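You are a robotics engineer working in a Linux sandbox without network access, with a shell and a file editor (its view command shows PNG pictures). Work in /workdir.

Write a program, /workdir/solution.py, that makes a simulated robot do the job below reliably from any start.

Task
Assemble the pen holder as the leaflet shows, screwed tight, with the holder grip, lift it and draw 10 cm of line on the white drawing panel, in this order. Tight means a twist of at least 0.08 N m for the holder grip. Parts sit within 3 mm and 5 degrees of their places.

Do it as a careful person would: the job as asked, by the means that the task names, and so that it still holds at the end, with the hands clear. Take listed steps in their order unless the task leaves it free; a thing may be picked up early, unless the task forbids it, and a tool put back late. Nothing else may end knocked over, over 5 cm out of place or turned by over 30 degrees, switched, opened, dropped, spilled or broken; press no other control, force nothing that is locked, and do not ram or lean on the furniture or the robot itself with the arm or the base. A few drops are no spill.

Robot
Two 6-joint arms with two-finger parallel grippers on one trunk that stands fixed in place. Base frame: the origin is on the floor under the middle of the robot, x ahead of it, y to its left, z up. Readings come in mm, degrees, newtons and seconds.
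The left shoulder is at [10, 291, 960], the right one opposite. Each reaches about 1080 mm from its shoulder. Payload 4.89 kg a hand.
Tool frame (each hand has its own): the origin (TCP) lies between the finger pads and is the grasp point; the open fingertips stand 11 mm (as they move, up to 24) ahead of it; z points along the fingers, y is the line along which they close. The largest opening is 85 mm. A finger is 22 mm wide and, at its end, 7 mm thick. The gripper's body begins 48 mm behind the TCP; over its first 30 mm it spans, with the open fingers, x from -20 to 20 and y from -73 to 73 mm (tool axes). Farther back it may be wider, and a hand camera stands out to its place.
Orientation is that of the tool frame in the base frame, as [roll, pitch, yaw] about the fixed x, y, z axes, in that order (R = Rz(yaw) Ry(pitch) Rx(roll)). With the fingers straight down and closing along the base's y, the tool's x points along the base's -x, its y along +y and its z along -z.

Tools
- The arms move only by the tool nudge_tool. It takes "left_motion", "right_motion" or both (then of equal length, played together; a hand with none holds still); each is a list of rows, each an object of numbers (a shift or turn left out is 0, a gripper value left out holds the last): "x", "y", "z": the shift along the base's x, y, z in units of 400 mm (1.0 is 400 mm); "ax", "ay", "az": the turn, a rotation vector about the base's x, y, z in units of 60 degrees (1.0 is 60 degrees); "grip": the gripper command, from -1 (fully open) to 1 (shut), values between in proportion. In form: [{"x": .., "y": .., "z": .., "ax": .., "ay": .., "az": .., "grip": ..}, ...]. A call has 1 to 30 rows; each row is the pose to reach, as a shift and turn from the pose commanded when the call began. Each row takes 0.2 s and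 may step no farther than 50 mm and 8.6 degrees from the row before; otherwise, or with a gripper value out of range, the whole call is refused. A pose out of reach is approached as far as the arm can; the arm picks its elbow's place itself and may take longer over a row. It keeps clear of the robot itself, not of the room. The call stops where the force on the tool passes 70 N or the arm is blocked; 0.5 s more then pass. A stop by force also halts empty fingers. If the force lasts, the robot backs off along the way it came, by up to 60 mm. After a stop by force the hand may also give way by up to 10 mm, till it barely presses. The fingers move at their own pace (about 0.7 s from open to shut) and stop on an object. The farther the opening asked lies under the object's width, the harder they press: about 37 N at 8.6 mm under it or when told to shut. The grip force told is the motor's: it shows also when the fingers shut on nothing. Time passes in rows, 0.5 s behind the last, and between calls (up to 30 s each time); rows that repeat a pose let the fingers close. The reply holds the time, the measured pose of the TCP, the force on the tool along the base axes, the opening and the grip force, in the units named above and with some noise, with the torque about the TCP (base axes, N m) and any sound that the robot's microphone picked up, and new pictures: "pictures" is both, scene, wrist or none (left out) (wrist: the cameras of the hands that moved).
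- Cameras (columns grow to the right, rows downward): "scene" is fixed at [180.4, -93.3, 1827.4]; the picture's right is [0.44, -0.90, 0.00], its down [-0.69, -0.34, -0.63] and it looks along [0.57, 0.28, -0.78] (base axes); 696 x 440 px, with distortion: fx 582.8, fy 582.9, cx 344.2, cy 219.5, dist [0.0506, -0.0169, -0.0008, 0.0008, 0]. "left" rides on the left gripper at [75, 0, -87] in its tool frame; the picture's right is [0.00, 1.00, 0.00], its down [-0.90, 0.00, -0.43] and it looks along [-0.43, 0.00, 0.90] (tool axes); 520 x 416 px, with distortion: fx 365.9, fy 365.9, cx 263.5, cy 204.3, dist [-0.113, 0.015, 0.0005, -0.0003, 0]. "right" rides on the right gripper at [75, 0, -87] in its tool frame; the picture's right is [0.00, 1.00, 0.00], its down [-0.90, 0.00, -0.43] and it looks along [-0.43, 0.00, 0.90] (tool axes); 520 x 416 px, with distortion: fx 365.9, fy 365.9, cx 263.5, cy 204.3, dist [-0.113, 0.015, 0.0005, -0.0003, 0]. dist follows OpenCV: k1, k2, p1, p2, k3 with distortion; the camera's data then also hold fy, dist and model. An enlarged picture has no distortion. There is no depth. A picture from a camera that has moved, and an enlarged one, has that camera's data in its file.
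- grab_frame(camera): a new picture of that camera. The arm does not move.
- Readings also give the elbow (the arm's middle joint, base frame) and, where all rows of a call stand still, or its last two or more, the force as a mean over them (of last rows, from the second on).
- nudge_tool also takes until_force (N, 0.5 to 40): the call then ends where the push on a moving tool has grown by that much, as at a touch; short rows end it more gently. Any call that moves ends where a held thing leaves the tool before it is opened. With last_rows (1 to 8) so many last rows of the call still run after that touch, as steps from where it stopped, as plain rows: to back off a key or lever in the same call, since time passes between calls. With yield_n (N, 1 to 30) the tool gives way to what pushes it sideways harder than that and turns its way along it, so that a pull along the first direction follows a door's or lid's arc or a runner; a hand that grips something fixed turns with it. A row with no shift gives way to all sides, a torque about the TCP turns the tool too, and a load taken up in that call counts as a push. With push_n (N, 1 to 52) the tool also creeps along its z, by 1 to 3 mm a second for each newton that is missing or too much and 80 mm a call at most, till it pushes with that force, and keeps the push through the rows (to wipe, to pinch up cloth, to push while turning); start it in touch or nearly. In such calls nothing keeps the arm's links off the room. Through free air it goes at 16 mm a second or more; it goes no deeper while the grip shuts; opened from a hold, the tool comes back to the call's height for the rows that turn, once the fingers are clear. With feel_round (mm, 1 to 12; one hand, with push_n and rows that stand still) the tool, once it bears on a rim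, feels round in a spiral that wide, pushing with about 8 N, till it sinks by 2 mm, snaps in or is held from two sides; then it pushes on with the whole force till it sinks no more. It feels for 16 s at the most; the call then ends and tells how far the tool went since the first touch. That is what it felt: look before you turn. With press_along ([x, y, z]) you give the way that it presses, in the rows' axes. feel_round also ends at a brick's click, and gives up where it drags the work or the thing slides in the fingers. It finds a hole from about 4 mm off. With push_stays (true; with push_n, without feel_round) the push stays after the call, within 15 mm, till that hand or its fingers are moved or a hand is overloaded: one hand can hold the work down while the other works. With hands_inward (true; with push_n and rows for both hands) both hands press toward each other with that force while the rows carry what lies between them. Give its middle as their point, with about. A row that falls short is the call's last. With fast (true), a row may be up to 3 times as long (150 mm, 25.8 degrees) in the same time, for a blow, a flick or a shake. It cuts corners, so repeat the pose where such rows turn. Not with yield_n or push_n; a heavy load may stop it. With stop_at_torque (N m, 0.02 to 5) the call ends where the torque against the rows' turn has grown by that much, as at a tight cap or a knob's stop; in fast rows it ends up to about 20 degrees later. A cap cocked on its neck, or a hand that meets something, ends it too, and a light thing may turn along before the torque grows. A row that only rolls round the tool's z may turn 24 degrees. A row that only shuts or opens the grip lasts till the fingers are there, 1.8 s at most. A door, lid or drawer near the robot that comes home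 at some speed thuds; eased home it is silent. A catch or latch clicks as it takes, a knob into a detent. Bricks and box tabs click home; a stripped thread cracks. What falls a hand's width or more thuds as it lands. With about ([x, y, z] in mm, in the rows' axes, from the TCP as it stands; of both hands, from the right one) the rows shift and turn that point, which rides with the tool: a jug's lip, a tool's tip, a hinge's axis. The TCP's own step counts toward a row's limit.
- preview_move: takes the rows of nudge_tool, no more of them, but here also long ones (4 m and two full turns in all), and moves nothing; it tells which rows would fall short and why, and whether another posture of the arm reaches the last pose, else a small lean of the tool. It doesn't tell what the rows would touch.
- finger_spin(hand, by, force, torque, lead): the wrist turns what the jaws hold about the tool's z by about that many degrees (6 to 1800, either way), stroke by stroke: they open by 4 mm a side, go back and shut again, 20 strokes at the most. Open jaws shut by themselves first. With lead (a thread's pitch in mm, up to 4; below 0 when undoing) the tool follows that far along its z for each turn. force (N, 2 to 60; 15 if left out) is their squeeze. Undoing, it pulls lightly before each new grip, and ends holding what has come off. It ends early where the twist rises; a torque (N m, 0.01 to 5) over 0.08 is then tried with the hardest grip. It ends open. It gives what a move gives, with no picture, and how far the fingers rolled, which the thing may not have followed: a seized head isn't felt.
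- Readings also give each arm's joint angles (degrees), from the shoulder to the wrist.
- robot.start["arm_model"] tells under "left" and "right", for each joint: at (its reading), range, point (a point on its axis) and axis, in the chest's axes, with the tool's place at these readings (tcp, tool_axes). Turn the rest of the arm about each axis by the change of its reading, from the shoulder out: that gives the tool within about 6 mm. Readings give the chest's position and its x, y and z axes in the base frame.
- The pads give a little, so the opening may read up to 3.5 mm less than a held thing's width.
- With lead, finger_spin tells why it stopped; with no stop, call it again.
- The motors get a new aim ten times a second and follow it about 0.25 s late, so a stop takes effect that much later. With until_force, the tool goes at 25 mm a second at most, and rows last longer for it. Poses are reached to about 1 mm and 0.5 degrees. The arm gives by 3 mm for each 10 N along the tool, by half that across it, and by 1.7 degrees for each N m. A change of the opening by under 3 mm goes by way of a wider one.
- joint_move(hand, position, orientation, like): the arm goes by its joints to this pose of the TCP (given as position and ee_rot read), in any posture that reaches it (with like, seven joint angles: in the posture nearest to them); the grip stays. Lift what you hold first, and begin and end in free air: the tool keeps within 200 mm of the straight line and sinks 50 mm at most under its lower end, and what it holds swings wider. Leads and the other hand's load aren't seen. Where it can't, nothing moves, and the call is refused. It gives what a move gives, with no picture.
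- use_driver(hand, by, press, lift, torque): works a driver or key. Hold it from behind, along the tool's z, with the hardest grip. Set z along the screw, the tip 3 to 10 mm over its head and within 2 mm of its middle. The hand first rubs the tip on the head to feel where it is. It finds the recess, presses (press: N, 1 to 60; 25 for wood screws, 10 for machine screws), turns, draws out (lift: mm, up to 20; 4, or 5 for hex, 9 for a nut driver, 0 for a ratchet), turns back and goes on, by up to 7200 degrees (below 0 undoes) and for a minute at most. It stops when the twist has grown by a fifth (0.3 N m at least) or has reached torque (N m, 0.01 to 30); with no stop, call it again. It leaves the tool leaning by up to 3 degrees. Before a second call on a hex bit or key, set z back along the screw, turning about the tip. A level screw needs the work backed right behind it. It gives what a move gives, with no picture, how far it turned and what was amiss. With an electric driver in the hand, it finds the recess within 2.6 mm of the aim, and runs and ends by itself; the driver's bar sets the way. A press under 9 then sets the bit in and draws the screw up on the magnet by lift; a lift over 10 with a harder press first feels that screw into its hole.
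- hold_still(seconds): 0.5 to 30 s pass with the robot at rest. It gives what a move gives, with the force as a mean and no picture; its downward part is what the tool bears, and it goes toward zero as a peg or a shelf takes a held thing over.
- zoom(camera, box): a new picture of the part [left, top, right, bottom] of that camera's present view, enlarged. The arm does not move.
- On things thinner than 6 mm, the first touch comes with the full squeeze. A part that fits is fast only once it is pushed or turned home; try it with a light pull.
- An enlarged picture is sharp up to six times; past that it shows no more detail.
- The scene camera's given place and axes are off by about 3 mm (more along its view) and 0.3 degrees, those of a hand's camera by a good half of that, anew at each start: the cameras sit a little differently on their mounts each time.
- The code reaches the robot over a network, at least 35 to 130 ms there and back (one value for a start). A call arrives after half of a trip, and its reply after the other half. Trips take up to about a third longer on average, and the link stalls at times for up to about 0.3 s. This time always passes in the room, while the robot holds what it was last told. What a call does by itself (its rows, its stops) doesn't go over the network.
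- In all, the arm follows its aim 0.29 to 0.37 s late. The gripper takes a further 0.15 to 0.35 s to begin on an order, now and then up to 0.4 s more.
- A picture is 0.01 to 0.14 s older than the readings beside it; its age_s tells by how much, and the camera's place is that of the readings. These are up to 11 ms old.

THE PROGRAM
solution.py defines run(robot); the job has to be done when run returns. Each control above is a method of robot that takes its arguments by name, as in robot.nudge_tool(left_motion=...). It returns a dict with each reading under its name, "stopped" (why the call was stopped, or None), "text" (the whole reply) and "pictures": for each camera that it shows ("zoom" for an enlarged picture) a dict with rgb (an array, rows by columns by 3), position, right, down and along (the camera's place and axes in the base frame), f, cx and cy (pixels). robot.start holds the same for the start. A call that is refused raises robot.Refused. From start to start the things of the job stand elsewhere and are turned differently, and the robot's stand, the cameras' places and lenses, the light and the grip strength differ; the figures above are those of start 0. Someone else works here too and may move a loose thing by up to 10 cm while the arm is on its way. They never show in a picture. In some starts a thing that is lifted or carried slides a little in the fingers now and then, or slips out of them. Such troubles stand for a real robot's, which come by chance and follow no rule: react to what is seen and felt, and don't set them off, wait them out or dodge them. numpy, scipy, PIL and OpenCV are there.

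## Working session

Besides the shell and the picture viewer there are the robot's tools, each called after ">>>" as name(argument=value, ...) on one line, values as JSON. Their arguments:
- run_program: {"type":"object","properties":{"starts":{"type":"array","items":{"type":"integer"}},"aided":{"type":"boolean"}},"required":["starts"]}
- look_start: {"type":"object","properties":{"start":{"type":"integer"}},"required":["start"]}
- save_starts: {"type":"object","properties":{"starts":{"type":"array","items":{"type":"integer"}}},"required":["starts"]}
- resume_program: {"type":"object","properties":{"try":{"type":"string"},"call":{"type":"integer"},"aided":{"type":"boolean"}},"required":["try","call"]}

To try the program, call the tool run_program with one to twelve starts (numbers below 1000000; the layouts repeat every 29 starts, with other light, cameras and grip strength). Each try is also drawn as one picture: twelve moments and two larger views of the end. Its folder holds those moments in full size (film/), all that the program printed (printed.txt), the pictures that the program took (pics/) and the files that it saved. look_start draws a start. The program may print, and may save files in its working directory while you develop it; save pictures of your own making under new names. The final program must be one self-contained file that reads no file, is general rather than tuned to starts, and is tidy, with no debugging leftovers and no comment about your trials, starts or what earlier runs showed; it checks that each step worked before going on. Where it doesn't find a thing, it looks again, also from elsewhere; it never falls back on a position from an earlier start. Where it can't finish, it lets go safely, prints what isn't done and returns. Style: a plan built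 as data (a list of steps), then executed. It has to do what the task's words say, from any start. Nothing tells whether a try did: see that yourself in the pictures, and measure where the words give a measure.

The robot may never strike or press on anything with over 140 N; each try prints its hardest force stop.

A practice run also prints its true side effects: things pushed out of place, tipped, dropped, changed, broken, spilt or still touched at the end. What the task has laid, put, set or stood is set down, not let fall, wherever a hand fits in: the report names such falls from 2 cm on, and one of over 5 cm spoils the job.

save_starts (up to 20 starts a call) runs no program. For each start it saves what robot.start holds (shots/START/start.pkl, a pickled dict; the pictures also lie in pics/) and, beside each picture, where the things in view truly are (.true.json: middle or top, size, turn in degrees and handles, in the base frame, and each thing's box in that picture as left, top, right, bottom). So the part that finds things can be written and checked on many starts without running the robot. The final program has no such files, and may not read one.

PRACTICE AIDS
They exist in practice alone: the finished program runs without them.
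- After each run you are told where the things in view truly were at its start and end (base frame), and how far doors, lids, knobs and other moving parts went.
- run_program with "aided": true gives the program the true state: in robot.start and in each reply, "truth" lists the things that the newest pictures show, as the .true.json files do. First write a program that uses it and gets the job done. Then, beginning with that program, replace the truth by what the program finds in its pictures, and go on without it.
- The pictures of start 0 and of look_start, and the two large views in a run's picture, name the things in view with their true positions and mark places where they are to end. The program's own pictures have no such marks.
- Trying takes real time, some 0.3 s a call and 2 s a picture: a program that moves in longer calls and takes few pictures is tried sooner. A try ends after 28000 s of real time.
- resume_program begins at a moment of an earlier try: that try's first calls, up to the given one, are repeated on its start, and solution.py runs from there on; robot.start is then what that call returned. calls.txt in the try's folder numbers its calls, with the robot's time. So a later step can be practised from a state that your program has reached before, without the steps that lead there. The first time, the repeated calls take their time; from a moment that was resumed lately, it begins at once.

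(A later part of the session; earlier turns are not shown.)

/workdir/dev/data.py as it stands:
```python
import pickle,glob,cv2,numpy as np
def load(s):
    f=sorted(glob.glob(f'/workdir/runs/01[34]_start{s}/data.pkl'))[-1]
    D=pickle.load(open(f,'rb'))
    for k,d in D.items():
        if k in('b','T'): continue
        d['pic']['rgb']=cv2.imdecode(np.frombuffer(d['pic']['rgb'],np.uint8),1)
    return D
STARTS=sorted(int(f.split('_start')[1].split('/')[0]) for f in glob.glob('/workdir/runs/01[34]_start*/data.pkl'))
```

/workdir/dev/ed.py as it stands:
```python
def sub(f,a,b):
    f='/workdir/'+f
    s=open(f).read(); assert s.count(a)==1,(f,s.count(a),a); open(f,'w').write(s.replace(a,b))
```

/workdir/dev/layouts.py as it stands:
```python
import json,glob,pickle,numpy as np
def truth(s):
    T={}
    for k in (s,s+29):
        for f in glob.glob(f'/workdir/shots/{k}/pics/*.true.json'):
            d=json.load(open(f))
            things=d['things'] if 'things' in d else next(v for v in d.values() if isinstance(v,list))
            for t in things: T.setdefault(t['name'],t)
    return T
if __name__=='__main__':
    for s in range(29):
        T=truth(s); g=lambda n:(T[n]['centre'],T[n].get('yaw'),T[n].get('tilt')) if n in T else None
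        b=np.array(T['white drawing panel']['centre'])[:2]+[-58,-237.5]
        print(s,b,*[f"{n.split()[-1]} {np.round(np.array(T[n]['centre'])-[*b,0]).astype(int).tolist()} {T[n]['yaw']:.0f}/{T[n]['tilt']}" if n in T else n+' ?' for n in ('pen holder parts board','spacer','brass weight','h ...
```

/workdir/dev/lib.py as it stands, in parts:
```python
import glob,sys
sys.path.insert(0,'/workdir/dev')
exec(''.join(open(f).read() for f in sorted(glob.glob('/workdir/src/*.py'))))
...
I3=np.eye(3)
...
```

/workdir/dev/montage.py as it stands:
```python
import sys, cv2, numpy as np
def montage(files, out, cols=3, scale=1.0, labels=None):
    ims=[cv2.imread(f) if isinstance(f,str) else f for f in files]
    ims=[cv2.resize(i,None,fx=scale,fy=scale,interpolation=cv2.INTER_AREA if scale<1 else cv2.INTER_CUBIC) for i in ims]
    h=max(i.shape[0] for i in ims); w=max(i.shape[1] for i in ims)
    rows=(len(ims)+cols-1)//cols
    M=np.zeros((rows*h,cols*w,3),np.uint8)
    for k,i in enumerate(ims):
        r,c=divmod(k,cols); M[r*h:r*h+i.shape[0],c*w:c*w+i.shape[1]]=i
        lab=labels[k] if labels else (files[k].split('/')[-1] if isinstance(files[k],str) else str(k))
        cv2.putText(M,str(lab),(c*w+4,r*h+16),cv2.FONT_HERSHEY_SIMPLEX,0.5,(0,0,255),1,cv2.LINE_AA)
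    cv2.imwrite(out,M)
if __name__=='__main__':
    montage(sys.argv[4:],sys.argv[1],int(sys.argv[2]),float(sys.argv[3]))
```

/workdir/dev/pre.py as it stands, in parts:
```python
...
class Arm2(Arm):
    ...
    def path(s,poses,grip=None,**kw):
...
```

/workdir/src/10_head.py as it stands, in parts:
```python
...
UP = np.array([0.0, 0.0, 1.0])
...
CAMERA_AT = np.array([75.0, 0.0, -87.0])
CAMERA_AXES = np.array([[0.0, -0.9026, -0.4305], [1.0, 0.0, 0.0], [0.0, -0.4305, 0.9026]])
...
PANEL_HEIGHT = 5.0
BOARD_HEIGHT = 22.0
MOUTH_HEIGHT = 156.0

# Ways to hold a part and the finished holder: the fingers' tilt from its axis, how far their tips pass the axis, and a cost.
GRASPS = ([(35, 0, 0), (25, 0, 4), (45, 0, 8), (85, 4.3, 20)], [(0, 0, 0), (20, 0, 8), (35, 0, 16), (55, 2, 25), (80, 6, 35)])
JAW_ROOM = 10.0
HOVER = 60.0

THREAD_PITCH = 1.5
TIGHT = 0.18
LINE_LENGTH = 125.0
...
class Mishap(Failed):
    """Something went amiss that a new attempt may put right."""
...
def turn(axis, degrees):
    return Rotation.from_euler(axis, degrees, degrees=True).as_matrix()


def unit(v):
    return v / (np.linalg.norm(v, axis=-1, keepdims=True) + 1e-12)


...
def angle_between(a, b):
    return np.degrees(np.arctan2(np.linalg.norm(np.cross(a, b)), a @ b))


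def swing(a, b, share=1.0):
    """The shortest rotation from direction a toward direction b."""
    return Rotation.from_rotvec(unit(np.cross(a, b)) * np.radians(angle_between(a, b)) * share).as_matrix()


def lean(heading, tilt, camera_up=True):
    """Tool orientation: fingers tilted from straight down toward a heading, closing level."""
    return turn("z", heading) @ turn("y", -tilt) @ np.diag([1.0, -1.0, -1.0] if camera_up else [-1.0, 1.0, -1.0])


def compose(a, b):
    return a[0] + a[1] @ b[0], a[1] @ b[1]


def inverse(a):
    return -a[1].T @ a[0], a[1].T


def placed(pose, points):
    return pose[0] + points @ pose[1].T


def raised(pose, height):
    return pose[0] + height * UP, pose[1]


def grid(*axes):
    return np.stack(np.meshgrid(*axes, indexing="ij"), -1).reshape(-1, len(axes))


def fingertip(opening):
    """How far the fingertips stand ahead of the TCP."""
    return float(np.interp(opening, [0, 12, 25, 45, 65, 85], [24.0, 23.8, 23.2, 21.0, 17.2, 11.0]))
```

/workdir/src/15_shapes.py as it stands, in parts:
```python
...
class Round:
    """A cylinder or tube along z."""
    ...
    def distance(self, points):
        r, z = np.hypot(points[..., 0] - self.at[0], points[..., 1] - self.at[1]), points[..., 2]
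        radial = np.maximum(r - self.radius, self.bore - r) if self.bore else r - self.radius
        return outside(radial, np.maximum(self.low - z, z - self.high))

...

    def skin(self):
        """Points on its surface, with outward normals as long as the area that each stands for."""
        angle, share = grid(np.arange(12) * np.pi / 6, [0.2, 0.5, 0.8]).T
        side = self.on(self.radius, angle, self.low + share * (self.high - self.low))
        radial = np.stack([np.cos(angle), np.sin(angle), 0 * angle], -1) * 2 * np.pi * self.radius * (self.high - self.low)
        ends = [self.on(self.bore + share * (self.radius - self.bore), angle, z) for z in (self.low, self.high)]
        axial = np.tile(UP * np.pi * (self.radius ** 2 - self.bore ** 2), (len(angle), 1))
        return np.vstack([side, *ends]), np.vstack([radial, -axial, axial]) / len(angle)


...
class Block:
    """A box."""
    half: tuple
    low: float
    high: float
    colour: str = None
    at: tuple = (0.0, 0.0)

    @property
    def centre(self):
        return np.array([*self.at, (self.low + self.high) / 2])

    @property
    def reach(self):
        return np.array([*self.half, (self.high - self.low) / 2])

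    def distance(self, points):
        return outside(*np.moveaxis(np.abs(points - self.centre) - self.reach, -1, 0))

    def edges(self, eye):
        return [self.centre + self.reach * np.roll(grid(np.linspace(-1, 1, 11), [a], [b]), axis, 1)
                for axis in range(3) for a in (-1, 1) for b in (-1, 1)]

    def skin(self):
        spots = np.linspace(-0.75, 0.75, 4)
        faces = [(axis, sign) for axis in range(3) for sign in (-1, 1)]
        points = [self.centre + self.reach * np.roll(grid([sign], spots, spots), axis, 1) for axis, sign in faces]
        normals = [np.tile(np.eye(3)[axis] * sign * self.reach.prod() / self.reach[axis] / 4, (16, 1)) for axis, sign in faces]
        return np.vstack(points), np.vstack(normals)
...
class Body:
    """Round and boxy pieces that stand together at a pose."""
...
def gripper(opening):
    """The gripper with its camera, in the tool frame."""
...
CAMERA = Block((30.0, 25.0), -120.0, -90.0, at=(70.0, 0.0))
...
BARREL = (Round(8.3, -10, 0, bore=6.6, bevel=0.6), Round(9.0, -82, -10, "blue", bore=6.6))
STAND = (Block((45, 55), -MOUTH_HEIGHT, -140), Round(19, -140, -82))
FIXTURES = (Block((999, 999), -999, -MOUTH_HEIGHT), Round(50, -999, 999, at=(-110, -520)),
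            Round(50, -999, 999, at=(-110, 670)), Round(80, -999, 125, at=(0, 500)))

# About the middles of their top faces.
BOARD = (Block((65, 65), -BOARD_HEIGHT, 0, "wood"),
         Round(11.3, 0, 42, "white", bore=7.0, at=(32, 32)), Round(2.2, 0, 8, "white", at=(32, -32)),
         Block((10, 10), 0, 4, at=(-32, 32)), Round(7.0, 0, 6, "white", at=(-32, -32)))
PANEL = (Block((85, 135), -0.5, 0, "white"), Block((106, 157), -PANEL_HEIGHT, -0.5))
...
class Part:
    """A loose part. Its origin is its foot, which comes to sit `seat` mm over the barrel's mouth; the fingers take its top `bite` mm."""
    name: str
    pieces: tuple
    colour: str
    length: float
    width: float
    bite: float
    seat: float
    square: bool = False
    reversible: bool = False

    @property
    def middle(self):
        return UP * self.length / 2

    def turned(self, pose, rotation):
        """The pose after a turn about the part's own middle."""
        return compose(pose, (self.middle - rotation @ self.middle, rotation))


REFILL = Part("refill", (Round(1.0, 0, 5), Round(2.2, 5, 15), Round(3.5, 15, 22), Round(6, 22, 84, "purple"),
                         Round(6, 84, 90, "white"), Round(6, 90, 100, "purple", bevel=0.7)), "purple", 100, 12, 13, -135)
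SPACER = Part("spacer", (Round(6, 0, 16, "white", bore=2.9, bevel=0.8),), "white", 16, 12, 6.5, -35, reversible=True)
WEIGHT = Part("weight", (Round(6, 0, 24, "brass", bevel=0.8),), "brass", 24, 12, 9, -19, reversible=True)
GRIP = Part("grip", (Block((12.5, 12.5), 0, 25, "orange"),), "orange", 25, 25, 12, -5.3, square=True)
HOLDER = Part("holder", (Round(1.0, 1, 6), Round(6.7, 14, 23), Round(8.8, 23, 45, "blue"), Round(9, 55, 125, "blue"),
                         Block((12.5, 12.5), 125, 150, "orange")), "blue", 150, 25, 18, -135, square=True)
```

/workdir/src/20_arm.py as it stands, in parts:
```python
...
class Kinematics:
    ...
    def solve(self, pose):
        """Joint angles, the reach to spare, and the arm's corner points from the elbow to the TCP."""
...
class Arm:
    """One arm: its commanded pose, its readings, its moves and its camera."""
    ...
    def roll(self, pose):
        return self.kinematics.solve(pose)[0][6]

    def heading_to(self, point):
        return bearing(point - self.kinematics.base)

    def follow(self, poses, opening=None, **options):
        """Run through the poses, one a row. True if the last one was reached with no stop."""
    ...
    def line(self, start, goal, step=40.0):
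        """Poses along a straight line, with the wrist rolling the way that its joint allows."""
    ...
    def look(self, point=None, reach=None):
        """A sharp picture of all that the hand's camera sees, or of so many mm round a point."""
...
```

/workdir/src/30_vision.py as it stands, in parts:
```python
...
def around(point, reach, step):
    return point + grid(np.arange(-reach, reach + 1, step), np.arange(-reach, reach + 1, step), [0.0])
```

```bash
cd /workdir && cp -r src /tmp/src_019 && python3 - <<'E'
import sys; sys.path.insert(0,'dev')
from ed import sub
sub('src/10_head.py','''# Ways to hold a part and the finished holder: the fingers' tilt from its axis, how far their tips pass the axis, and a cost.
GRASPS = ([(35, 0, 0), (25, 0, 4), (45, 0, 8), (85, 4.3, 20)], [(0, 0, 0), (20, 0, 8), (35, 0, 16), (55, 2, 25), (80, 6, 35)])
JAW_ROOM = 10.0
HOVER = 60.0
''','''# Ways to hold a part: the fingers' tilt from its axis, and how much of the way round it one may take.
TILTS = (0, 15, 25, 35, 45, 55, 65, 75, 85)
JAW_ROOM = 9.0
HOVER = 60.0
''')
sub('src/10_head.py','TIGHT = 0.18','TIGHT = 0.2')
sub('src/15_shapes.py','''STAND = (Block((45, 55), -MOUTH_HEIGHT, -140), Round(19, -140, -82))
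FIXTURES = (Block((999, 999), -999, -MOUTH_HEIGHT), Round(50, -999, 999, at=(-110, -520)),
            Round(50, -999, 999, at=(-110, 670)), Round(80, -999, 125, at=(0, 500)))
''','''TABLE = Block((999, 999), -999, -MOUTH_HEIGHT)
STAND = (TABLE, Block((45, 55), -MOUTH_HEIGHT, -140), Round(19, -140, -82))
FIXTURES = (TABLE, Round(50, -999, 999, at=(-110, -520)), Round(50, -999, 999, at=(-110, 670)),
            Round(80, -999, 125, at=(0, 500)))
''')
sub('src/15_shapes.py','''    """A loose part. Its origin is its foot, which comes to sit `seat` mm over the barrel's mouth; the fingers take its top `bite` mm."""''',
'''    """A loose part. Its origin is its foot, which comes to sit `seat` mm over the barrel's mouth.

    The fingers leave its lowest `free` mm free."""''')
sub('src/15_shapes.py','    bite: float\n','    free: float\n')
sub('src/15_shapes.py','''    def turned(self, pose, rotation):
        """The pose after a turn about the part's own middle."""
        return compose(pose, (self.middle - rotation @ self.middle, rotation))
''','''    @property
    def handle(self):
        """The middle of the stretch that the fingers take."""
        return UP * (self.length - (self.width if self.square else min(self.length, 24)) / 2)

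    @property
    def stands(self):
        return self.length < 2.5 * self.width

    def turned(self, pose, rotation):
        """The pose after a turn about the part's handle."""
        return compose(pose, (self.handle - rotation @ self.handle, rotation))
''')
sub('src/15_shapes.py','"purple", 100, 12, 13, -135)','"purple", 100, 12, 82, -135)')
sub('src/15_shapes.py','"white", 16, 12, 6.5, -35,','"white", 16, 12, 5.5, -35,')
sub('src/15_shapes.py','"brass", 24, 12, 9, -19,','"brass", 24, 12, 10, -19,')
sub('src/15_shapes.py','"orange", 25, 25, 12, -5.3,','"orange", 25, 25, 6, -5.3,')
sub('src/15_shapes.py','"blue", 150, 25, 18, -135,','"blue", 150, 25, 128, -135,')
sub('src/15_shapes.py','''        return np.vstack([side, *ends]), np.vstack([radial, -axial, axial]) / len(angle)
''','''        return np.vstack([side, *ends]), np.vstack([radial, -axial, axial]) / len(angle)
''')
sub('src/15_shapes.py','''    def skin(self):
        spots = np.linspace(-0.75, 0.75, 4)
''','''    def hull(self):
        """Points all over its faces."""
        shares = grid(*(np.linspace(-1, 1, int(np.clip(reach / 2.5, 1, 7)) + 1) for reach in self.reach))
        return self.centre + self.reach * shares[np.abs(shares).max(1) == 1]

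    def skin(self):
        spots = np.linspace(-0.75, 0.75, 4)
''')
E
cat > src/40_cell.py <<'E'

# ---------------------------------------------------------------- holds

@dataclass
class Hold:
    """How a hand holds a part: the part's pose in the tool frame."""
    part: Part
    pose: tuple

    @property
    def tilt(self):
        """The fingers' lean from straight down when the part is upright."""
        return angle_between(self.pose[1][:, 2], -UP)

    @property
    def camera_up(self):
        return self.pose[1][0, 2] > 0.05

    def fits(self, opening):
        return self.part.width - 3.6 < opening < self.part.width + 2.5

    def hand_for(self, point, heading):
        """The hand's pose that stands the part upright on a point."""
        R = lean(heading, self.tilt, self.camera_up)
        R = swing(R @ self.pose[1][:, 2], UP) @ R
        return point - R @ self.pose[0], R

    def pad(self):
        """Points all over a finger's pad, in the part's frame."""
        width = self.part.width
        return placed(inverse(self.pose), grid(np.arange(-11, 11.1, 0.5), [width / 2], fingertip(width) - np.arange(0, 38, 0.5)))

    def free_length(self):
        """How far the part can go into the barrel before the fingers meet its rim."""
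        pad = self.pad()
        return pad[np.hypot(pad[:, 0], pad[:, 1]) < self.part.width * 0.71, 2].min(initial=self.part.length)

    def bearing_length(self):
        """The length along which the pads bear on the part."""
        pad = self.pad()
        heights = pad[(np.abs(pad[:, 0]) < 0.5) & (pad[:, 2] < self.part.length), 2]
        return np.ptp(heights) if len(heights) else 0.0

    def stand_off(self):
        """Where the part has to hang, from the barrel's mouth at heading 0, for the hand's camera to see both."""
        rim, options = ring(8.3, 0), []
        for short, height in ((32, 12), (45, 12), (0, 22), (-15, 22), (60, 12), (-15, 35)):
            hand = self.hand_for(np.array([-short, 0, height]), 0)
            eye, axes = compose(hand, (CAMERA_AT, CAMERA_AXES))
            rays = rim + np.linspace(0, 0.7, 50)[:, None, None] * (eye - rim)
            hiders = Body(gripper(self.part.width), hand), Body(self.part.pieces, compose(hand, self.pose))
            seen = (np.min([body.distance(rays) for body in hiders], (0, 1)) > 1) & (unit(rim - eye) @ axes[:, 2] > 0.9)
            options.append((seen.sum(), np.array([-short, 0, height])))
        return max(options, key=lambda option: option[0])[1]


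def grasps(part):
    """The hand's poses for taking a part from above or from the side, in the part's frame, each with its drawback."""
    for tilt, camera_up, beyond in itertools.product(TILTS, (True, False), {10.0, min(10.0, part.width / 2 - 1.7)}):
        hand = lean(0, tilt, camera_up)
        across = np.array([beyond - Hold(part, inverse((0 * UP, hand))).pad()[:, 0].max(), 0, 0])
        grasp = raised((across, hand), part.free - Hold(part, inverse((across, hand))).free_length())
        bearing_length = Hold(part, inverse(grasp)).bearing_length()
        if bearing_length > 4:
            liked_tilt, liked_camera = (0, False) if part is HOLDER else (33, True)
            yield grasp, abs(tilt - liked_tilt) / 3 + 15 * (camera_up != liked_camera) + 3 * max(0, 7 - bearing_length)


def like_poses(part, pose):
    """The poses in which a part would offer the fingers the same shape as it does at this one."""
    if part.square:
        rotations = Rotation.create_group("O").as_matrix()
    else:
        rotations = [turn("y", over) @ turn("z", spin) for over in (0, 180) for spin in range(0, 360, 10)]
    return [part.turned(pose, rotation) for rotation in rotations]


def shortfall(margin, wanted):
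    """The cost of having less room than wanted; forbidding where there is none."""
    return max(0.0, wanted - margin) * 2 + (1000 if margin < 0 else 0)


@dataclass
class Grasp:
    """A planned grasp. Its heading is that for the part's use; it has none if it only serves to lay the part down better."""
    cost: float = 1000.0
    arm: Arm = None
    pick: tuple = None
    hold: Hold = None
    heading: float = None


# ---------------------------------------------------------------- the cell

class Cell:
    """The two arms, what they have seen so far, and moves that keep clear of it."""

    def __init__(self, robot):
        readings = dict(robot.start)
        self.right, self.left = Arm(robot, "right", readings), Arm(robot, "left", readings)
        self.homes = {self.right: (np.array([480.0, -150, 1270]), lean(15, 25, False)),
                      self.left: (np.array([480.0, 200, 1270]), lean(-15, 25, False))}
        self.fixtures = self.barrel = self.board = self.panel = self.grip = self.lane = None
        self.waiting, self.loose, self.left_at = [REFILL, GRIP, WEIGHT, SPACER], {}, {}

    @property
    def mouth(self):
        return self.barrel.pose[0]

    @property
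    def table(self):
        return self.mouth[2] - MOUTH_HEIGHT

    def other(self, arm):
        return self.left if arm is self.right else self.right

    def seat(self, part):
        return self.mouth + part.seat * UP

    def supports(self):
        """The table and the flat things on it."""
        return [body for body in (Body(STAND, self.barrel.pose), self.board, self.panel) if body]

    def bodies(self, but=None):
        """All that is known to stand on the table, less a part."""
        parts = [Body(part.pieces, pose) for part, pose in self.loose.items() if part is not but]
        return self.supports() + parts + ([] if but is HOLDER else [self.barrel])

    def mounted(self):
        """What sticks out of the barrel's mouth."""
        return [] if WEIGHT in self.waiting else [Body(WEIGHT.pieces, (self.seat(WEIGHT), np.eye(3)))]

    def floor(self, near, reach, step):
        """Points of the table round a place, lifted onto the flat things that cover them."""
        points = around(np.array([*near[:2], self.table]), reach, step)
        for height in (PANEL_HEIGHT, STAND_HEIGHT, BOARD_HEIGHT):
            raised_points = points * [1, 1, 0] + (self.table + height) * UP
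            covered = np.min([body.distance(raised_points - 2.5 * UP) for body in self.supports()], 0) < 0.5
            points[covered] = raised_points[covered]
        return points

    def margin(self, arm, pose):
        """How many mm an arm has to spare at a pose, as to its reach, its joints, the fixtures and the other arm."""
        def links(corners):
            return np.vstack([np.linspace(*corners[:2], 6), corners[2], np.linspace(*corners[3:], 5)])

        other = self.other(arm)
        joints, slack, corners = arm.kinematics.solve(pose)
        travel = np.delete(np.minimum(joints - arm.kinematics.range[:, 0], arm.kinematics.range[:, 1] - joints), 2)
        points, radii = links(corners), np.array([75.0] * 6 + [60, 55, 60, 70, 60, 25])
        apart = np.linalg.norm(points[:, None] - links(other.kinematics.solve(other.aim)[2]), axis=2) - radii[:, None] - radii
        return min(slack - 15, 4 * (travel.min() - 2), 3 * (55 - abs(joints[5] - 90)), apart.min(),
                   (self.fixtures.distance(points) - radii)[:9].min())

    def room(self, points, but=None):
        """How far some points keep from all that stands on the table."""
        return min(body.distance(points).min() for body in self.bodies(but))

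    def travel(self, arm, goal):
        """Go to a pose by a way that passes over everything on the table."""
        hanging = [piece.hull() for piece in (*gripper(arm.opening), CAMERA)]
        if arm.hold:
            hanging += [placed(arm.hold.pose, piece.skin()[0]) for piece in arm.hold.part.pieces]
        drop = max(-(np.vstack(hanging) @ R[2]).min() for _, R in arm.line(arm.aim, goal) + [arm.aim])
        level = self.mouth[2] + drop + (-62 if arm.hold and arm.hold.part is HOLDER else 25)
        start, end, home = (raised(pose, max(0.0, level - pose[0][2])) for pose in (arm.aim, goal, self.homes[arm]))
        routes = []
        for stops in ([arm.aim, start, end, goal], [arm.aim, start, home, end, goal]):
            routes.append([pose for a, b in zip(stops, stops[1:]) for pose in arm.line(a, b)])
            if min(self.margin(arm, pose) for pose in routes[-1]) > -5:
                break
        route = max(routes, key=lambda poses: min(self.margin(arm, pose) for pose in poses))
        if not arm.follow(route + [goal]):
            raise Mishap(f"the {arm.side} arm was stopped on its way: {arm.readings['stopped']}")

    def park(self, arm):
        if np.linalg.norm(arm.aim[0] - self.homes[arm][0]) > 10:
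            self.travel(arm, self.homes[arm])

    def look_at(self, arm, point, reach, side=0.0, back=5.0, distance=290.0):
        """Take a picture of a point from above, so many degrees to one side of the arm's way there and back along it."""
        heading, options = arm.heading_to(point), []
        for more, yaw, camera_up in itertools.product((0, 10, 20, 30), (-45, -25, 10, 25, 45), (True, False)):
            sight = -turn("z", heading) @ turn("x", -side) @ turn("y", -back - more) @ UP
            R = lean(heading + yaw, 17, camera_up)
            R = swing(R @ CAMERA_AXES @ [0, -0.12, 1], sight) @ R
            pose = (point - distance * sight - R @ CAMERA_AT, R)
            options.append((more + abs(arm.roll(pose) - arm.roll(arm.aim)) / 15 + shortfall(self.margin(arm, pose), 15), pose))
        cost, pose = min(options, key=lambda option: option[0])
        if cost < 1000:
            self.travel(arm, pose)
        return arm.look(point, reach)

    def watch_mouth(self, arm, heading):
        """Bring a camera to look at the barrel's mouth from the side, as nearly along a heading as it can."""
        options = []
        for off, rise in itertools.product((0, 10, -10, 20, -20, 35, -35), (8, 16)):
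            R = lean(heading + off, 64.5 - rise, False)
            pose = (self.mouth + 5 * UP - R @ (260 * CAMERA_AXES[:, 2] + CAMERA_AT), R)
            options.append((abs(off) + rise + shortfall(self.margin(arm, pose), 10), pose))
        goal = min(options, key=lambda option: option[0])[1]
        if np.linalg.norm(goal[0] - arm.aim[0]) > 15:
            self.travel(arm, goal)

    def peer_in(self):
        """Pictures of the barrel's mouth from straight above and from the side."""
        heading = self.right.heading_to(self.mouth) + 10
        R = lean(heading, 35)
        if not 120 < np.linalg.norm(self.left.aim[0] - self.mouth) < 230:
            self.watch_mouth(self.left, heading - 90)
        self.travel(self.right, (self.mouth + 195 * UP - R @ CAMERA_AT, R))
        return [self.right.look(self.mouth, 26), self.left.look(self.mouth + 5 * UP, 34)]

    def best_heading(self, arm, hold, points, headings=None):
        """What speaks against the best heading for standing a held part on each of the points, and that heading."""
        direct, bulk = arm.heading_to(points[0]), np.vstack([piece.hull() for piece in (*gripper(0)[-2:], CAMERA)])
        options = []
        for heading in direct + np.arange(-60, 61, 10) if headings is None else headings:
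            hands = [hold.hand_for(point, heading) for point in points]
            margin = min(self.margin(arm, hand) for hand in hands)
            if margin > 0 and hold.tilt > 40:
                margin = min(margin, self.room(np.vstack([placed(hand, bulk) for hand in hands]), hold.part))
            options.append((abs((heading - direct + 170) % 360 - 180) / 5 + shortfall(margin, 15), heading))
        return min(options)

    def best_rest(self, arm, hold):
        """What speaks against the best way to set a held part down on the free front of the table, and the hand's pose for it."""
        part, (foot, axes) = hold.part, hold.pose
        spots = [np.array([*self.mouth[:2] + (-215, aside), self.table]) for aside in (-40, 60, -140)]
        spot = max(spots, key=lambda spot: min(90.0, self.room(spot + 14 * UP + ring(30, 0), part)))
        handy = unit(UP + 0.6 * unit(((self.left if part is HOLDER else self.right).kinematics.base - spot) * [1, 1, 0]))
        plumb = axes[:, 2] if abs(axes[1, 2]) < 0.7 else axes[:, 0]
        hull = np.vstack([piece.hull() for piece in (*gripper(part.width), CAMERA)])
        skin = placed(hold.pose, np.vstack([piece.skin()[0] for piece in part.pieces]))
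        options = [(1000.0, None)]
        for down in (sign * way for sign in (1, -1) for way in (plumb, unit(np.cross(plumb, [0, 1, 0])))):
            level = swing(turn("y", 180) @ down, -UP) @ turn("y", 180)
            height = -(skin @ level[2]).min()
            if down[2] < 0.5 or (hull @ level[2]).min() + height < -1.5 or (abs(down @ axes[:, 2]) > 0.7 and not part.stands):
                continue
            for yaw in range(0, 360, 15):
                R = turn("z", yaw) @ level
                hand = (spot + height * UP - R @ (foot + axes @ part.middle) * [1, 1, 0], R)
                awkward = min(angle_between(sign * R @ axes[:, 2], handy) for sign in (1, -1)[:1 + part.reversible])
                options.append((awkward / 2 + shortfall(min(self.margin(arm, raised(hand, up)) for up in (0, 150)), 25), hand))
        return min(options, key=lambda option: option[0])

    def plan_grasp(self, arm, part, pose, goals=None):
        """The best grasp on a part for standing it on the goal points; without these, for laying it down better."""
        hull = np.vstack([piece.hull() for piece in (*gripper(part.width + JAW_ROOM), CAMERA)])
        options = []
        for (grasp, drawback), like in itertools.product(grasps(part), like_poses(part, pose)):
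            pick = compose(like, grasp)
            hold = Hold(part, compose(inverse(pick), like if part.reversible else pose))
            usable = goals is None or like[1][:, 2] @ pose[1][:, 2] > 0.9 or part.reversible
            if usable and pick[1][2, 2] < -0.5 and placed(pick, hull)[:, 2].min() > self.table:
                margin = min(self.margin(arm, raised(pick, height)) for height in (0, HOVER, 150))
                options.append((drawback * (1 if goals else 0.3) + shortfall(margin, 15), pick, hold))
        best, uses = Grasp(), {}
        for cost, pick, hold in sorted(options, key=lambda option: option[0]):
            if cost > best.cost:
                break
            key = tuple(np.round(placed(hold.pose, np.array([0 * UP, 100 * UP])), 1).ravel() + 0)
            if key not in uses:
                uses[key] = self.best_heading(arm, hold, goals) if goals else (self.best_rest(arm, hold)[0], None)
            effort, heading = uses[key]
            cost += effort + (abs(arm.roll(pick) - arm.roll(hold.hand_for(goals[0], heading))) / 15 if goals else 0)
            if cost < best.cost:
                swept = placed(pick, hull) + np.array([0, 8, 16, 30, 45, 60, 90, 120])[:, None, None] * UP
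                cost += shortfall(4 * self.room(swept, part), 16)
            if cost < best.cost:
                best = Grasp(cost, arm, pick, hold, heading)
        return best
E
python3 - <<'E'
import sys; sys.path.insert(0,'/workdir/dev')
from ed import sub
sub('src/10_head.py','''BOARD_HEIGHT = 22.0
''','''STAND_HEIGHT = 16.0
BOARD_HEIGHT = 22.0
''')
sub('src/15_shapes.py','''STAND = (TABLE, Block((45, 55), -MOUTH_HEIGHT, -140), Round(19, -140, -82))''','''STAND = (TABLE, Block((45, 55), -MOUTH_HEIGHT, STAND_HEIGHT - MOUTH_HEIGHT), Round(19, -MOUTH_HEIGHT, -82))''')
sub('src/10_head.py','''def fingertip(opening):''','''def ring(radius, height):
    angles = np.arange(12) * np.pi / 6
    return np.stack([radius * np.cos(angles), radius * np.sin(angles), np.full(12, float(height))], -1)


def fingertip(opening):''')
sub('src/10_head.py','''# Ways to hold a part: the fingers' tilt from its axis, and how much of the way round it one may take.
''','''# Grasping: the fingers' tilts from a part's axis, how much wider than the part they open, and the height to look from.
''')
E
cat > dev/t_plan.py <<'E'
import time,pickle,sys
exec(open('/workdir/dev/lib.py').read())
from layouts import truth
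class Fake: pass
def make(s):
    rb=Fake(); rb.start=pickle.load(open(f'/workdir/shots/{s}/start.pkl','rb'))
    c=Cell(rb); T=truth(s)
    b=np.array(T['white drawing panel']['centre'])[:2]+[-58,-237.5]
    m=np.array([*b,1036.]); c.barrel=Body(BARREL,(m,I3)); c.fixtures=Body(FIXTURES,(m,I3))
    c.panel=Body(PANEL,(m+[60,245,-151],I3))
    r=T['felt refill']; R=turn('z',r['yaw']+90); c.board=Body(BOARD,(np.array([*r['centre'][:2],902.])-R@[32,32,0],R))
    P={}
    for n,p in (('felt refill',REFILL),('spacer',SPACER),('brass weight',WEIGHT),('holder grip',GRIP)):
        t=T[n]; A=turn('z',t['yaw'])
        if t['tilt']>45: A=turn('z',{11:AX[0],16:AX[1],27:AX[2]}[s])@turn('y',90)
        P[p]=(np.array(t['centre'])-A@p.middle,A)
    c.loose=dict(P)
    for a in (c.left,c.right): a.aim=c.homes[a]
    c.travel=lambda arm,goal: setattr(arm,'aim',goal)
    c.watch_mouth(c.left,c.right.heading_to(m)-80)
    return c,P
AX=[52,63,13]
def show(g):
    if g.arm is None: return '-----'
    return '%s%3.0f t%2.0f%s f%.1f'%(g.arm.side[0],g.cost,g.hold.tilt,'U' if g.hold.camera_up else 'D',g.hold.free_length())
if __name__=='__main__':
  for s in ([int(a) for a in sys.argv[1:]] or range(29)):
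    c,P=make(s); out=[]; t0=time.time()
    for p in (REFILL,SPACER,WEIGHT,GRIP):
        g=c.plan_grasp(c.right,p,P[p],[c.mouth,c.mouth+40*UP]); o=show(g)
        if g.cost>70: o+=' | '+' '.join(show(c.plan_grasp(a,p,P[p])) for a in (c.right,c.left))
        out.append(p.name+' '+o); del c.loose[p]
    print(s,' ; '.join(out),'%.1fs'%(time.time()-t0),flush=True)
E
python3 - <<'E'
exec(open('/workdir/dev/lib.py').read())
for p in (SPACER,WEIGHT,REFILL,GRIP,HOLDER):
    print(p.name,[(round(Hold(p,inverse(g)).tilt),round(Hold(p,inverse(g)).pad()[:,0].max(),1),round(Hold(p,inverse(g)).bearing_length(),1)) for g,d in grasps(p) if not Hold(p,inverse(g)).camera_up])
E
grep -h "find_part" runs/019_start11/log.txt runs/019_start16/log.txt runs/019_start27/log.txt | grep ", 9[0-9], \|, 8[0-9], " | cut -c1-140 | head
```

```text
spacer [(0, np.float64(10.0), np.float64(10.0)), (0, np.float64(4.3), np.float64(10.0)), (0, np.float64(10.0), np.float64(10.0)), (0, np.float64(4.3), np.float64(10.0)), (15, np.float64(10.0), np.float64(8.9)), (15, np.float64(4.3), np.float64(8.9)), (25, np.float64(10.0), np.float64(7.8)), (25, np.float64(4.3), np.float64(7.8)), (35, np.float64(10.0), np.float64(6.4)), (35, np.float64(4.3), np.float64(6.4)), (45, np.float64(10.0), np.float64(4.9)), (45, np.float64(4.3), np.float64(4.6)), (55, np.float64(10.0), np.float64(7.2)), (65, np.float64(10.0), np.float64(10.3)), (75, np.float64(10.0), np.float64(9.3)), (75, np.float64(4.3), np.float64(7.0)), (85, np.float64(10.0), np.float64(10.0)), (85, np.float64(4.3), np.float64(10.1))]
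weight [(0, np.float64(10.0), np.float64(14.0)), (0, np.float64(4.3), np.float64(14.0)), (0, np.float64(10.0), np.float64(14.0)), (0, np.float64(4.3), np.float64(14.0)), (15, np.float64(10.0), np.float64(12.4)), (15, np.float64(4.3), np.float64(12.4)), (25, np.float64(10.0), np.float64(11.4)), (25, np.float64(4.3), np.float64(11.2)), (35, np.float64(10.0), np.float64(9.7)), (35, np.float64(4.3), np.float64(9.7)), (45, np.float64(10.0), np.float64(8.5)), (45, np.float64(4.3), np.float64(8.1)), (55, np.float64(10.0), np.float64(10.5)), (55, np.float64(4.3), np.float64(5.4)), (65, np.float64(10.0), np.float64(13.4)), (75, np.float64(10.0), np.float64(12.6)), (75, np.float64(4.3), np.float64(10.3)), (85, np.float64(10.0), np.float64(13.1)), (85, np.float64(4.3), np.float64(13.6))]
refill [(0, np.float64(10.0), np.float64(17.5)), (0, np.float64(4.3), np.float64(17.5)), (0, np.float64(10.0), np.float64(17.5)), (0, np.float64(4.3), np.float64(17.5)), (15, np.float64(10.0), np.float64(16.1)), (15, np.float64(4.3), np.float64(16.1)), (25, np.float64(10.0), np.float64(15.4)), (25, np.float64(4.3), np.float64(12.1)), (35, np.float64(10.0), np.float64(13.9)), (35, np.float64(4.3), np.float64(9.7)), (45, np.float64(10.0), np.float64(12.4)), (45, np.float64(4.3), np.float64(9.2)), (55, np.float64(10.0), np.float64(14.7)), (55, np.float64(4.3), np.float64(9.7)), (65, np.float64(10.0), np.float64(17.7)), (65, np.float64(4.3), np.float64(7.6)), (75, np.float64(10.0), np.float64(16.7)), (75, np.float64(4.3), np.float64(14.4)), (85, np.float64(10.0), np.float64(17.1)), (85, np.float64(4.3), np.float64(17.6))]
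grip [(0, np.float64(10.0), np.float64(18.5)), (0, np.float64(10.0), np.float64(18.5)), (15, np.float64(10.0), np.float64(16.0)), (25, np.float64(10.0), np.float64(14.5)), (35, np.float64(10.0), np.float64(13.3)), (45, np.float64(10.0), np.float64(13.4)), (55, np.float64(10.0), np.float64(15.5)), (65, np.float64(10.0), np.float64(18.8)), (75, np.float64(10.0), np.float64(17.8)), (85, np.float64(10.0), np.float64(18.1))]
holder [(0, np.float64(10.0), np.float64(21.5)), (0, np.float64(10.0), np.float64(21.5)), (15, np.float64(10.0), np.float64(18.7)), (25, np.float64(10.0), np.float64(17.4)), (35, np.float64(10.0), np.float64(16.5)), (45, np.float64(10.0), np.float64(16.6)), (55, np.float64(10.0), np.float64(18.7)), (65, np.float64(10.0), np.float64(21.7)), (75, np.float64(10.0), np.float64(20.9)), (85, np.float64(10.0), np.float64(21.1))]
19 find_part weight [([624.0, -195.0, 914.0], 0, 0.71, 0.48), ([624.0, -195.0, 914.0], 0, 0.71, 0.48), ([623.0, -193.0, 908.0], 90, 0.22, 0.
19 find_part spacer [([626.0, -107.0, 908.0], 90, 0.49, 0.87), ([584.0, -230.0, 886.0], 90, 0.35, 0.94), ([608.0, -225.0, 888.0], 0, 0.36, 0
65 find_part spacer [([627.0, -107.0, 907.0], 90, 0.49, 0.87), ([600.0, -67.0, 885.0], 90, 0.39, 0.95), ([584.0, -75.0, 885.0], 90, 0.34, 0.
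79 find_part weight [([624.0, -195.0, 912.0], 1, 0.7, 0.58), ([624.0, -195.0, 913.0], 0, 0.68, 0.59), ([624.0, -195.0, 913.0], 0, 0.68, 0.59
79 find_part spacer [([585.0, -73.0, 886.0], 90, 0.44, 0.94), ([627.0, -107.0, 909.0], 78, 0.46, 0.89), ([600.0, -67.0, 885.0], 90, 0.41, 0.
95 find_part weight [([624.0, -195.0, 913.0], 0, 0.69, 0.6), ([624.0, -195.0, 913.0], 0, 0.69, 0.6), ([624.0, -196.0, 912.0], 53, 0.36, 0.47
95 find_part spacer [([627.0, -108.0, 907.0], 90, 0.47, 0.89), ([599.0, -234.0, 885.0], 90, 0.42, 0.95), ([599.0, -65.0, 885.0], 90, 0.35, 0
20 find_part weight [([820.0, -28.0, 914.0], 0, 0.71, 0.72), ([824.0, -21.0, 891.0], 0, 0.4, 0.58), ([823.0, -22.0, 908.0], 90, 0.23, 0.46),
20 find_part spacer [([748.0, 39.0, 886.0], 90, 0.41, 0.93), ([733.0, 36.0, 886.0], 90, 0.31, 0.94), ([695.0, -59.0, 886.0], 90, 0.23, 0.94)
63 find_part weight [([820.0, -28.0, 914.0], 0, 0.72, 0.71), ([822.0, -23.0, 908.0], 90, 0.23, 0.46), ([825.0, -30.0, 908.0], 90, 0.19, 0.46
```

```bash
cd /workdir && python3 - <<'E'
import sys; sys.path.insert(0,'/workdir/dev')
from ed import sub
sub('src/40_cell.py','''    """How a hand holds a part: the part's pose in the tool frame."""
    part: Part
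    pose: tuple
''','''    """How a hand holds a part: the part's pose in the tool frame, and whether a leaning hand has its camera on top."""
    part: Part
    pose: tuple
    camera_up: bool = False
''')
sub('src/40_cell.py','''    @property
    def camera_up(self):
        return self.pose[1][0, 2] > 0.05

''','')
sub('src/40_cell.py','''        R = lean(heading, self.tilt, self.camera_up)
''','''        R = lean(heading, 0, self.camera_up)
''')
sub('src/40_cell.py','''    """The hand's poses for taking a part from above or from the side, in the part's frame, each with its drawback."""
''','''    """The holds that take a part from above or from the side, each with its drawback."""
    liked_tilt, liked_camera = (0, False) if part is HOLDER else (33, True)
''')
sub('src/40_cell.py','''        bearing_length = Hold(part, inverse(grasp)).bearing_length()
        if bearing_length > 4:
            liked_tilt, liked_camera = (0, False) if part is HOLDER else (33, True)
            yield grasp, abs(tilt - liked_tilt) / 3 + 15 * (camera_up != liked_camera) + 3 * max(0, 7 - bearing_length)
''','''        hold = Hold(part, inverse(grasp), camera_up)
        if hold.bearing_length() > 4:
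            frailty = 3 * max(0, 7 - hold.bearing_length()) + 10 - beyond
            yield hold, frailty + abs(tilt - liked_tilt) / 3 + 15 * (camera_up != liked_camera)
''')
sub('src/40_cell.py','''        for (grasp, drawback), like in itertools.product(grasps(part), like_poses(part, pose)):
            pick = compose(like, grasp)
            hold = Hold(part, compose(inverse(pick), like if part.reversible else pose))
''','''        for (hold, drawback), like in itertools.product(grasps(part), like_poses(part, pose)):
            pick = compose(like, inverse(hold.pose))
            hold = hold if part.reversible else replace(hold, pose=compose(inverse(pick), pose))
''')
E
sed -i 's/^AX=.*/AX=[142,-27,13]/' dev/t_plan.py; timeout 570 python3 dev/t_plan.py
```

```text
0 refill r 20 t45D f82.0 ; spacer r 41 t35U f5.5 ; weight r 16 t35U f10.0 ; grip r 18 t35D f6.0 3.4s
1 refill r  1 t35U f82.0 ; spacer r  6 t15U f5.5 ; weight r  1 t35U f10.0 ; grip r 16 t35U f6.0 2.3s
2 refill r  1 t35U f82.0 ; spacer r  3 t35U f5.5 ; weight r 14 t35U f10.0 ; grip r 15 t35U f6.0 2.6s
3 refill r 13 t35U f82.0 ; spacer r  8 t55U f5.5 ; weight r  1 t35U f10.0 ; grip r 19 t35D f6.0 2.4s
4 refill r  1 t35U f82.0 ; spacer r  3 t35U f5.5 ; weight r  3 t25U f10.0 ; grip r  9 t15U f6.0 2.2s
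5 refill r  1 t35U f82.0 ; spacer r 19 t35D f5.5 ; weight r 57 t15U f10.0 ; grip r 18 t35D f6.0 2.9s
6 refill r  1 t35U f82.0 ; spacer r  3 t35U f5.5 ; weight r  5 t25U f10.0 ; grip r 10 t15U f6.0 2.2s
7 refill r  3 t25U f82.0 ; spacer r 19 t35U f5.5 ; weight r  1 t35U f10.0 ; grip r 19 t35D f6.0 2.3s
8 refill r  1 t35U f82.0 ; spacer r  3 t35U f5.5 ; weight r  1 t35U f10.0 ; grip r  4 t35U f6.0 2.1s
9 refill r  9 t25U f82.0 ; spacer r  3 t35U f5.5 ; weight r  1 t35U f10.0 ; grip r  2 t35U f6.0 2.2s
10 refill r  1 t35U f82.0 ; spacer r  3 t35U f5.5 ; weight r  6 t25U f10.0 ; grip r  1 t35U f6.0 2.2s
11 refill r  1 t35U f82.0 ; spacer r 39 t45U f5.5 ; weight r 11 t35U f10.0 ; grip r 11 t35U f6.0 2.8s
12 refill r  1 t35U f82.0 ; spacer r  3 t35U f5.5 ; weight r 19 t35U f10.0 ; grip r  2 t35U f6.0 2.6s
13 refill r 17 t35D f82.0 ; spacer r 19 t35D f5.5 ; weight r  1 t35U f10.0 ; grip r 20 t35D f6.0 2.4s
14 refill r  1 t35U f82.0 ; spacer r  3 t35U f5.5 ; weight r  1 t35U f10.0 ; grip r  8 t15U f6.0 2.1s
15 refill r  1 t35U f82.0 ; spacer r  3 t35U f5.5 ; weight r  1 t35U f10.0 ; grip r 11 t35U f6.0 2.1s
16 refill r  4 t45U f82.0 ; spacer ----- | ----- ----- ; weight r  1 t35U f10.0 ; grip r 17 t35U f6.0 2.0s
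17 refill r  1 t35U f82.0 ; spacer r  5 t35U f5.5 ; weight r  2 t35U f10.0 ; grip r 16 t35U f6.0 2.1s
18 refill r  1 t35U f82.0 ; spacer r 18 t35U f5.5 ; weight r 30 t15U f10.0 ; grip r  5 t35U f6.0 3.0s
19 refill r  1 t35U f82.0 ; spacer r  3 t35U f5.5 ; weight r  1 t35U f10.0 ; grip r 11 t15U f6.0 2.1s
20 refill r  4 t45U f82.0 ; spacer r 18 t35D f5.5 ; weight r  1 t35U f10.0 ; grip r 17 t35D f6.0 2.2s
21 refill r  3 t35U f82.0 ; spacer r 19 t35D f5.5 ; weight r 17 t35U f10.0 ; grip r 17 t35U f6.0 2.4s
22 refill r  1 t35U f82.0 ; spacer r  4 t35U f5.5 ; weight r  1 t35U f10.0 ; grip r 16 t35D f6.0 2.2s
23 refill r  1 t35U f82.0 ; spacer r 19 t25D f5.5 ; weight r 17 t35D f10.0 ; grip r  1 t35U f6.0 2.4s
24 refill r  4 t45U f82.0 ; spacer r 21 t35D f5.5 ; weight r  1 t35U f10.0 ; grip r 17 t35D f6.0 2.3s
25 refill r  1 t35U f82.0 ; spacer r 19 t35D f5.5 ; weight r  1 t35U f10.0 ; grip r 18 t35D f6.0 2.3s
26 refill r  1 t35U f82.0 ; spacer r 10 t55U f5.5 ; weight r  8 t35U f10.0 ; grip r 20 t35U f6.0 2.6s
27 refill r  1 t35U f82.0 ; spacer r 19 t35U f5.5 ; weight ----- | ----- ----- ; grip r 16 t35U f6.0 4.9s
28 refill r  1 t35U f82.0 ; spacer r  3 t35U f5.5 ; weight r  1 t35U f10.0 ; grip r  4 t35U f6.0 2.4s
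```

```bash
cd /workdir && python3 dev/montage.py /tmp/m.png 3 0.75 $(ls runs/019_start27/ov_*confirm.jpg | tail -1) $(ls runs/019_start11/ov_*confirm.jpg | tail -1) $(ls runs/019_start16/ov_*confirm.jpg | tail -1); grep -h "find_part weight" runs/019_start27/log.txt | cut -c1-200 | tail -3;  grep -h "confirm" runs/019_start27/log.txt runs/019_start11/log.txt runs/019_start16/log.txt | cut -c1-200
```

```text
154 find_part weight [([697.0, -59.0, 908.0], 90, 0.64, 0.89), ([695.0, -54.0, 906.0], 6, 0.38, 0.88), ([696.0, -53.0, 913.0], 0, 0.29, 0.81), ([700.0, -50.0, 908.0], 90, 0.15, 0.5)]
161 find_part weight [([696.0, -59.0, 908.0], 90, 0.53, 0.87), ([696.0, -59.0, 907.0], 90, 0.53, 0.87), ([697.0, -63.0, 907.0], 14, 0.33, 0.87)]
167 find_part weight [([696.0, -59.0, 907.0], 90, 0.62, 0.9), ([695.0, -54.0, 905.0], 11, 0.3, 0.89), ([697.0, -61.0, 913.0], 0, 0.27, 0.88)]
26   fit confirm e 0.68 c 0.63 moved [-0.01, 0.15, 0.0] tilt 0.0
88   fit confirm e 0.88 c 0.81 moved [0.02, -0.02, 0.0] tilt 8.82
154   fit confirm e 0.74 c 0.83 moved [-0.35, 0.09, 0.0] tilt 90.0
161   fit confirm e 0.72 c 0.88 moved [-0.1, 0.05, 0.0] tilt 90.0
167   fit confirm e 0.75 c 0.89 moved [-0.12, 0.01, 0.0] tilt 90.0
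19   fit confirm e 0.74 c 0.71 moved [0.02, 0.01, 0.0] tilt 0.0
65   fit confirm e 0.73 c 0.83 moved [-0.03, -0.03, 0.0] tilt 90.0
79   fit confirm e 0.34 c 0.91 moved [-0.12, -0.06, 0.0] tilt 90.0
79   fit confirm e 0.72 c 0.87 moved [-0.15, -0.39, 0.0] tilt 77.65
95   fit confirm e 0.75 c 0.87 moved [-0.03, -0.1, 0.0] tilt 90.0
20   fit confirm e 0.74 c 0.61 moved [-0.06, 0.01, 0.0] tilt 0.0
63   fit confirm e 0.69 c 0.91 moved [-0.02, -0.08, 0.0] tilt 90.0
77   fit confirm e 0.45 c 0.88 moved [-0.18, -0.04, 0.0] tilt 6.49
77   fit confirm e 0.41 c 0.9 moved [0.01, 0.04, 0.0] tilt 90.0
77   fit confirm e 0.38 c 0.9 moved [-0.68, 0.31, 0.0] tilt 90.0
77   fit confirm e 0.41 c 0.91 moved [-0.48, -0.06, 0.0] tilt 90.0
93   fit confirm e 0.47 c 0.82 moved [0.23, -1.1, 0.0] tilt 11.34
93   fit confirm e 0.72 c 0.91 moved [-0.13, -0.09, 0.0] tilt 90.0
```

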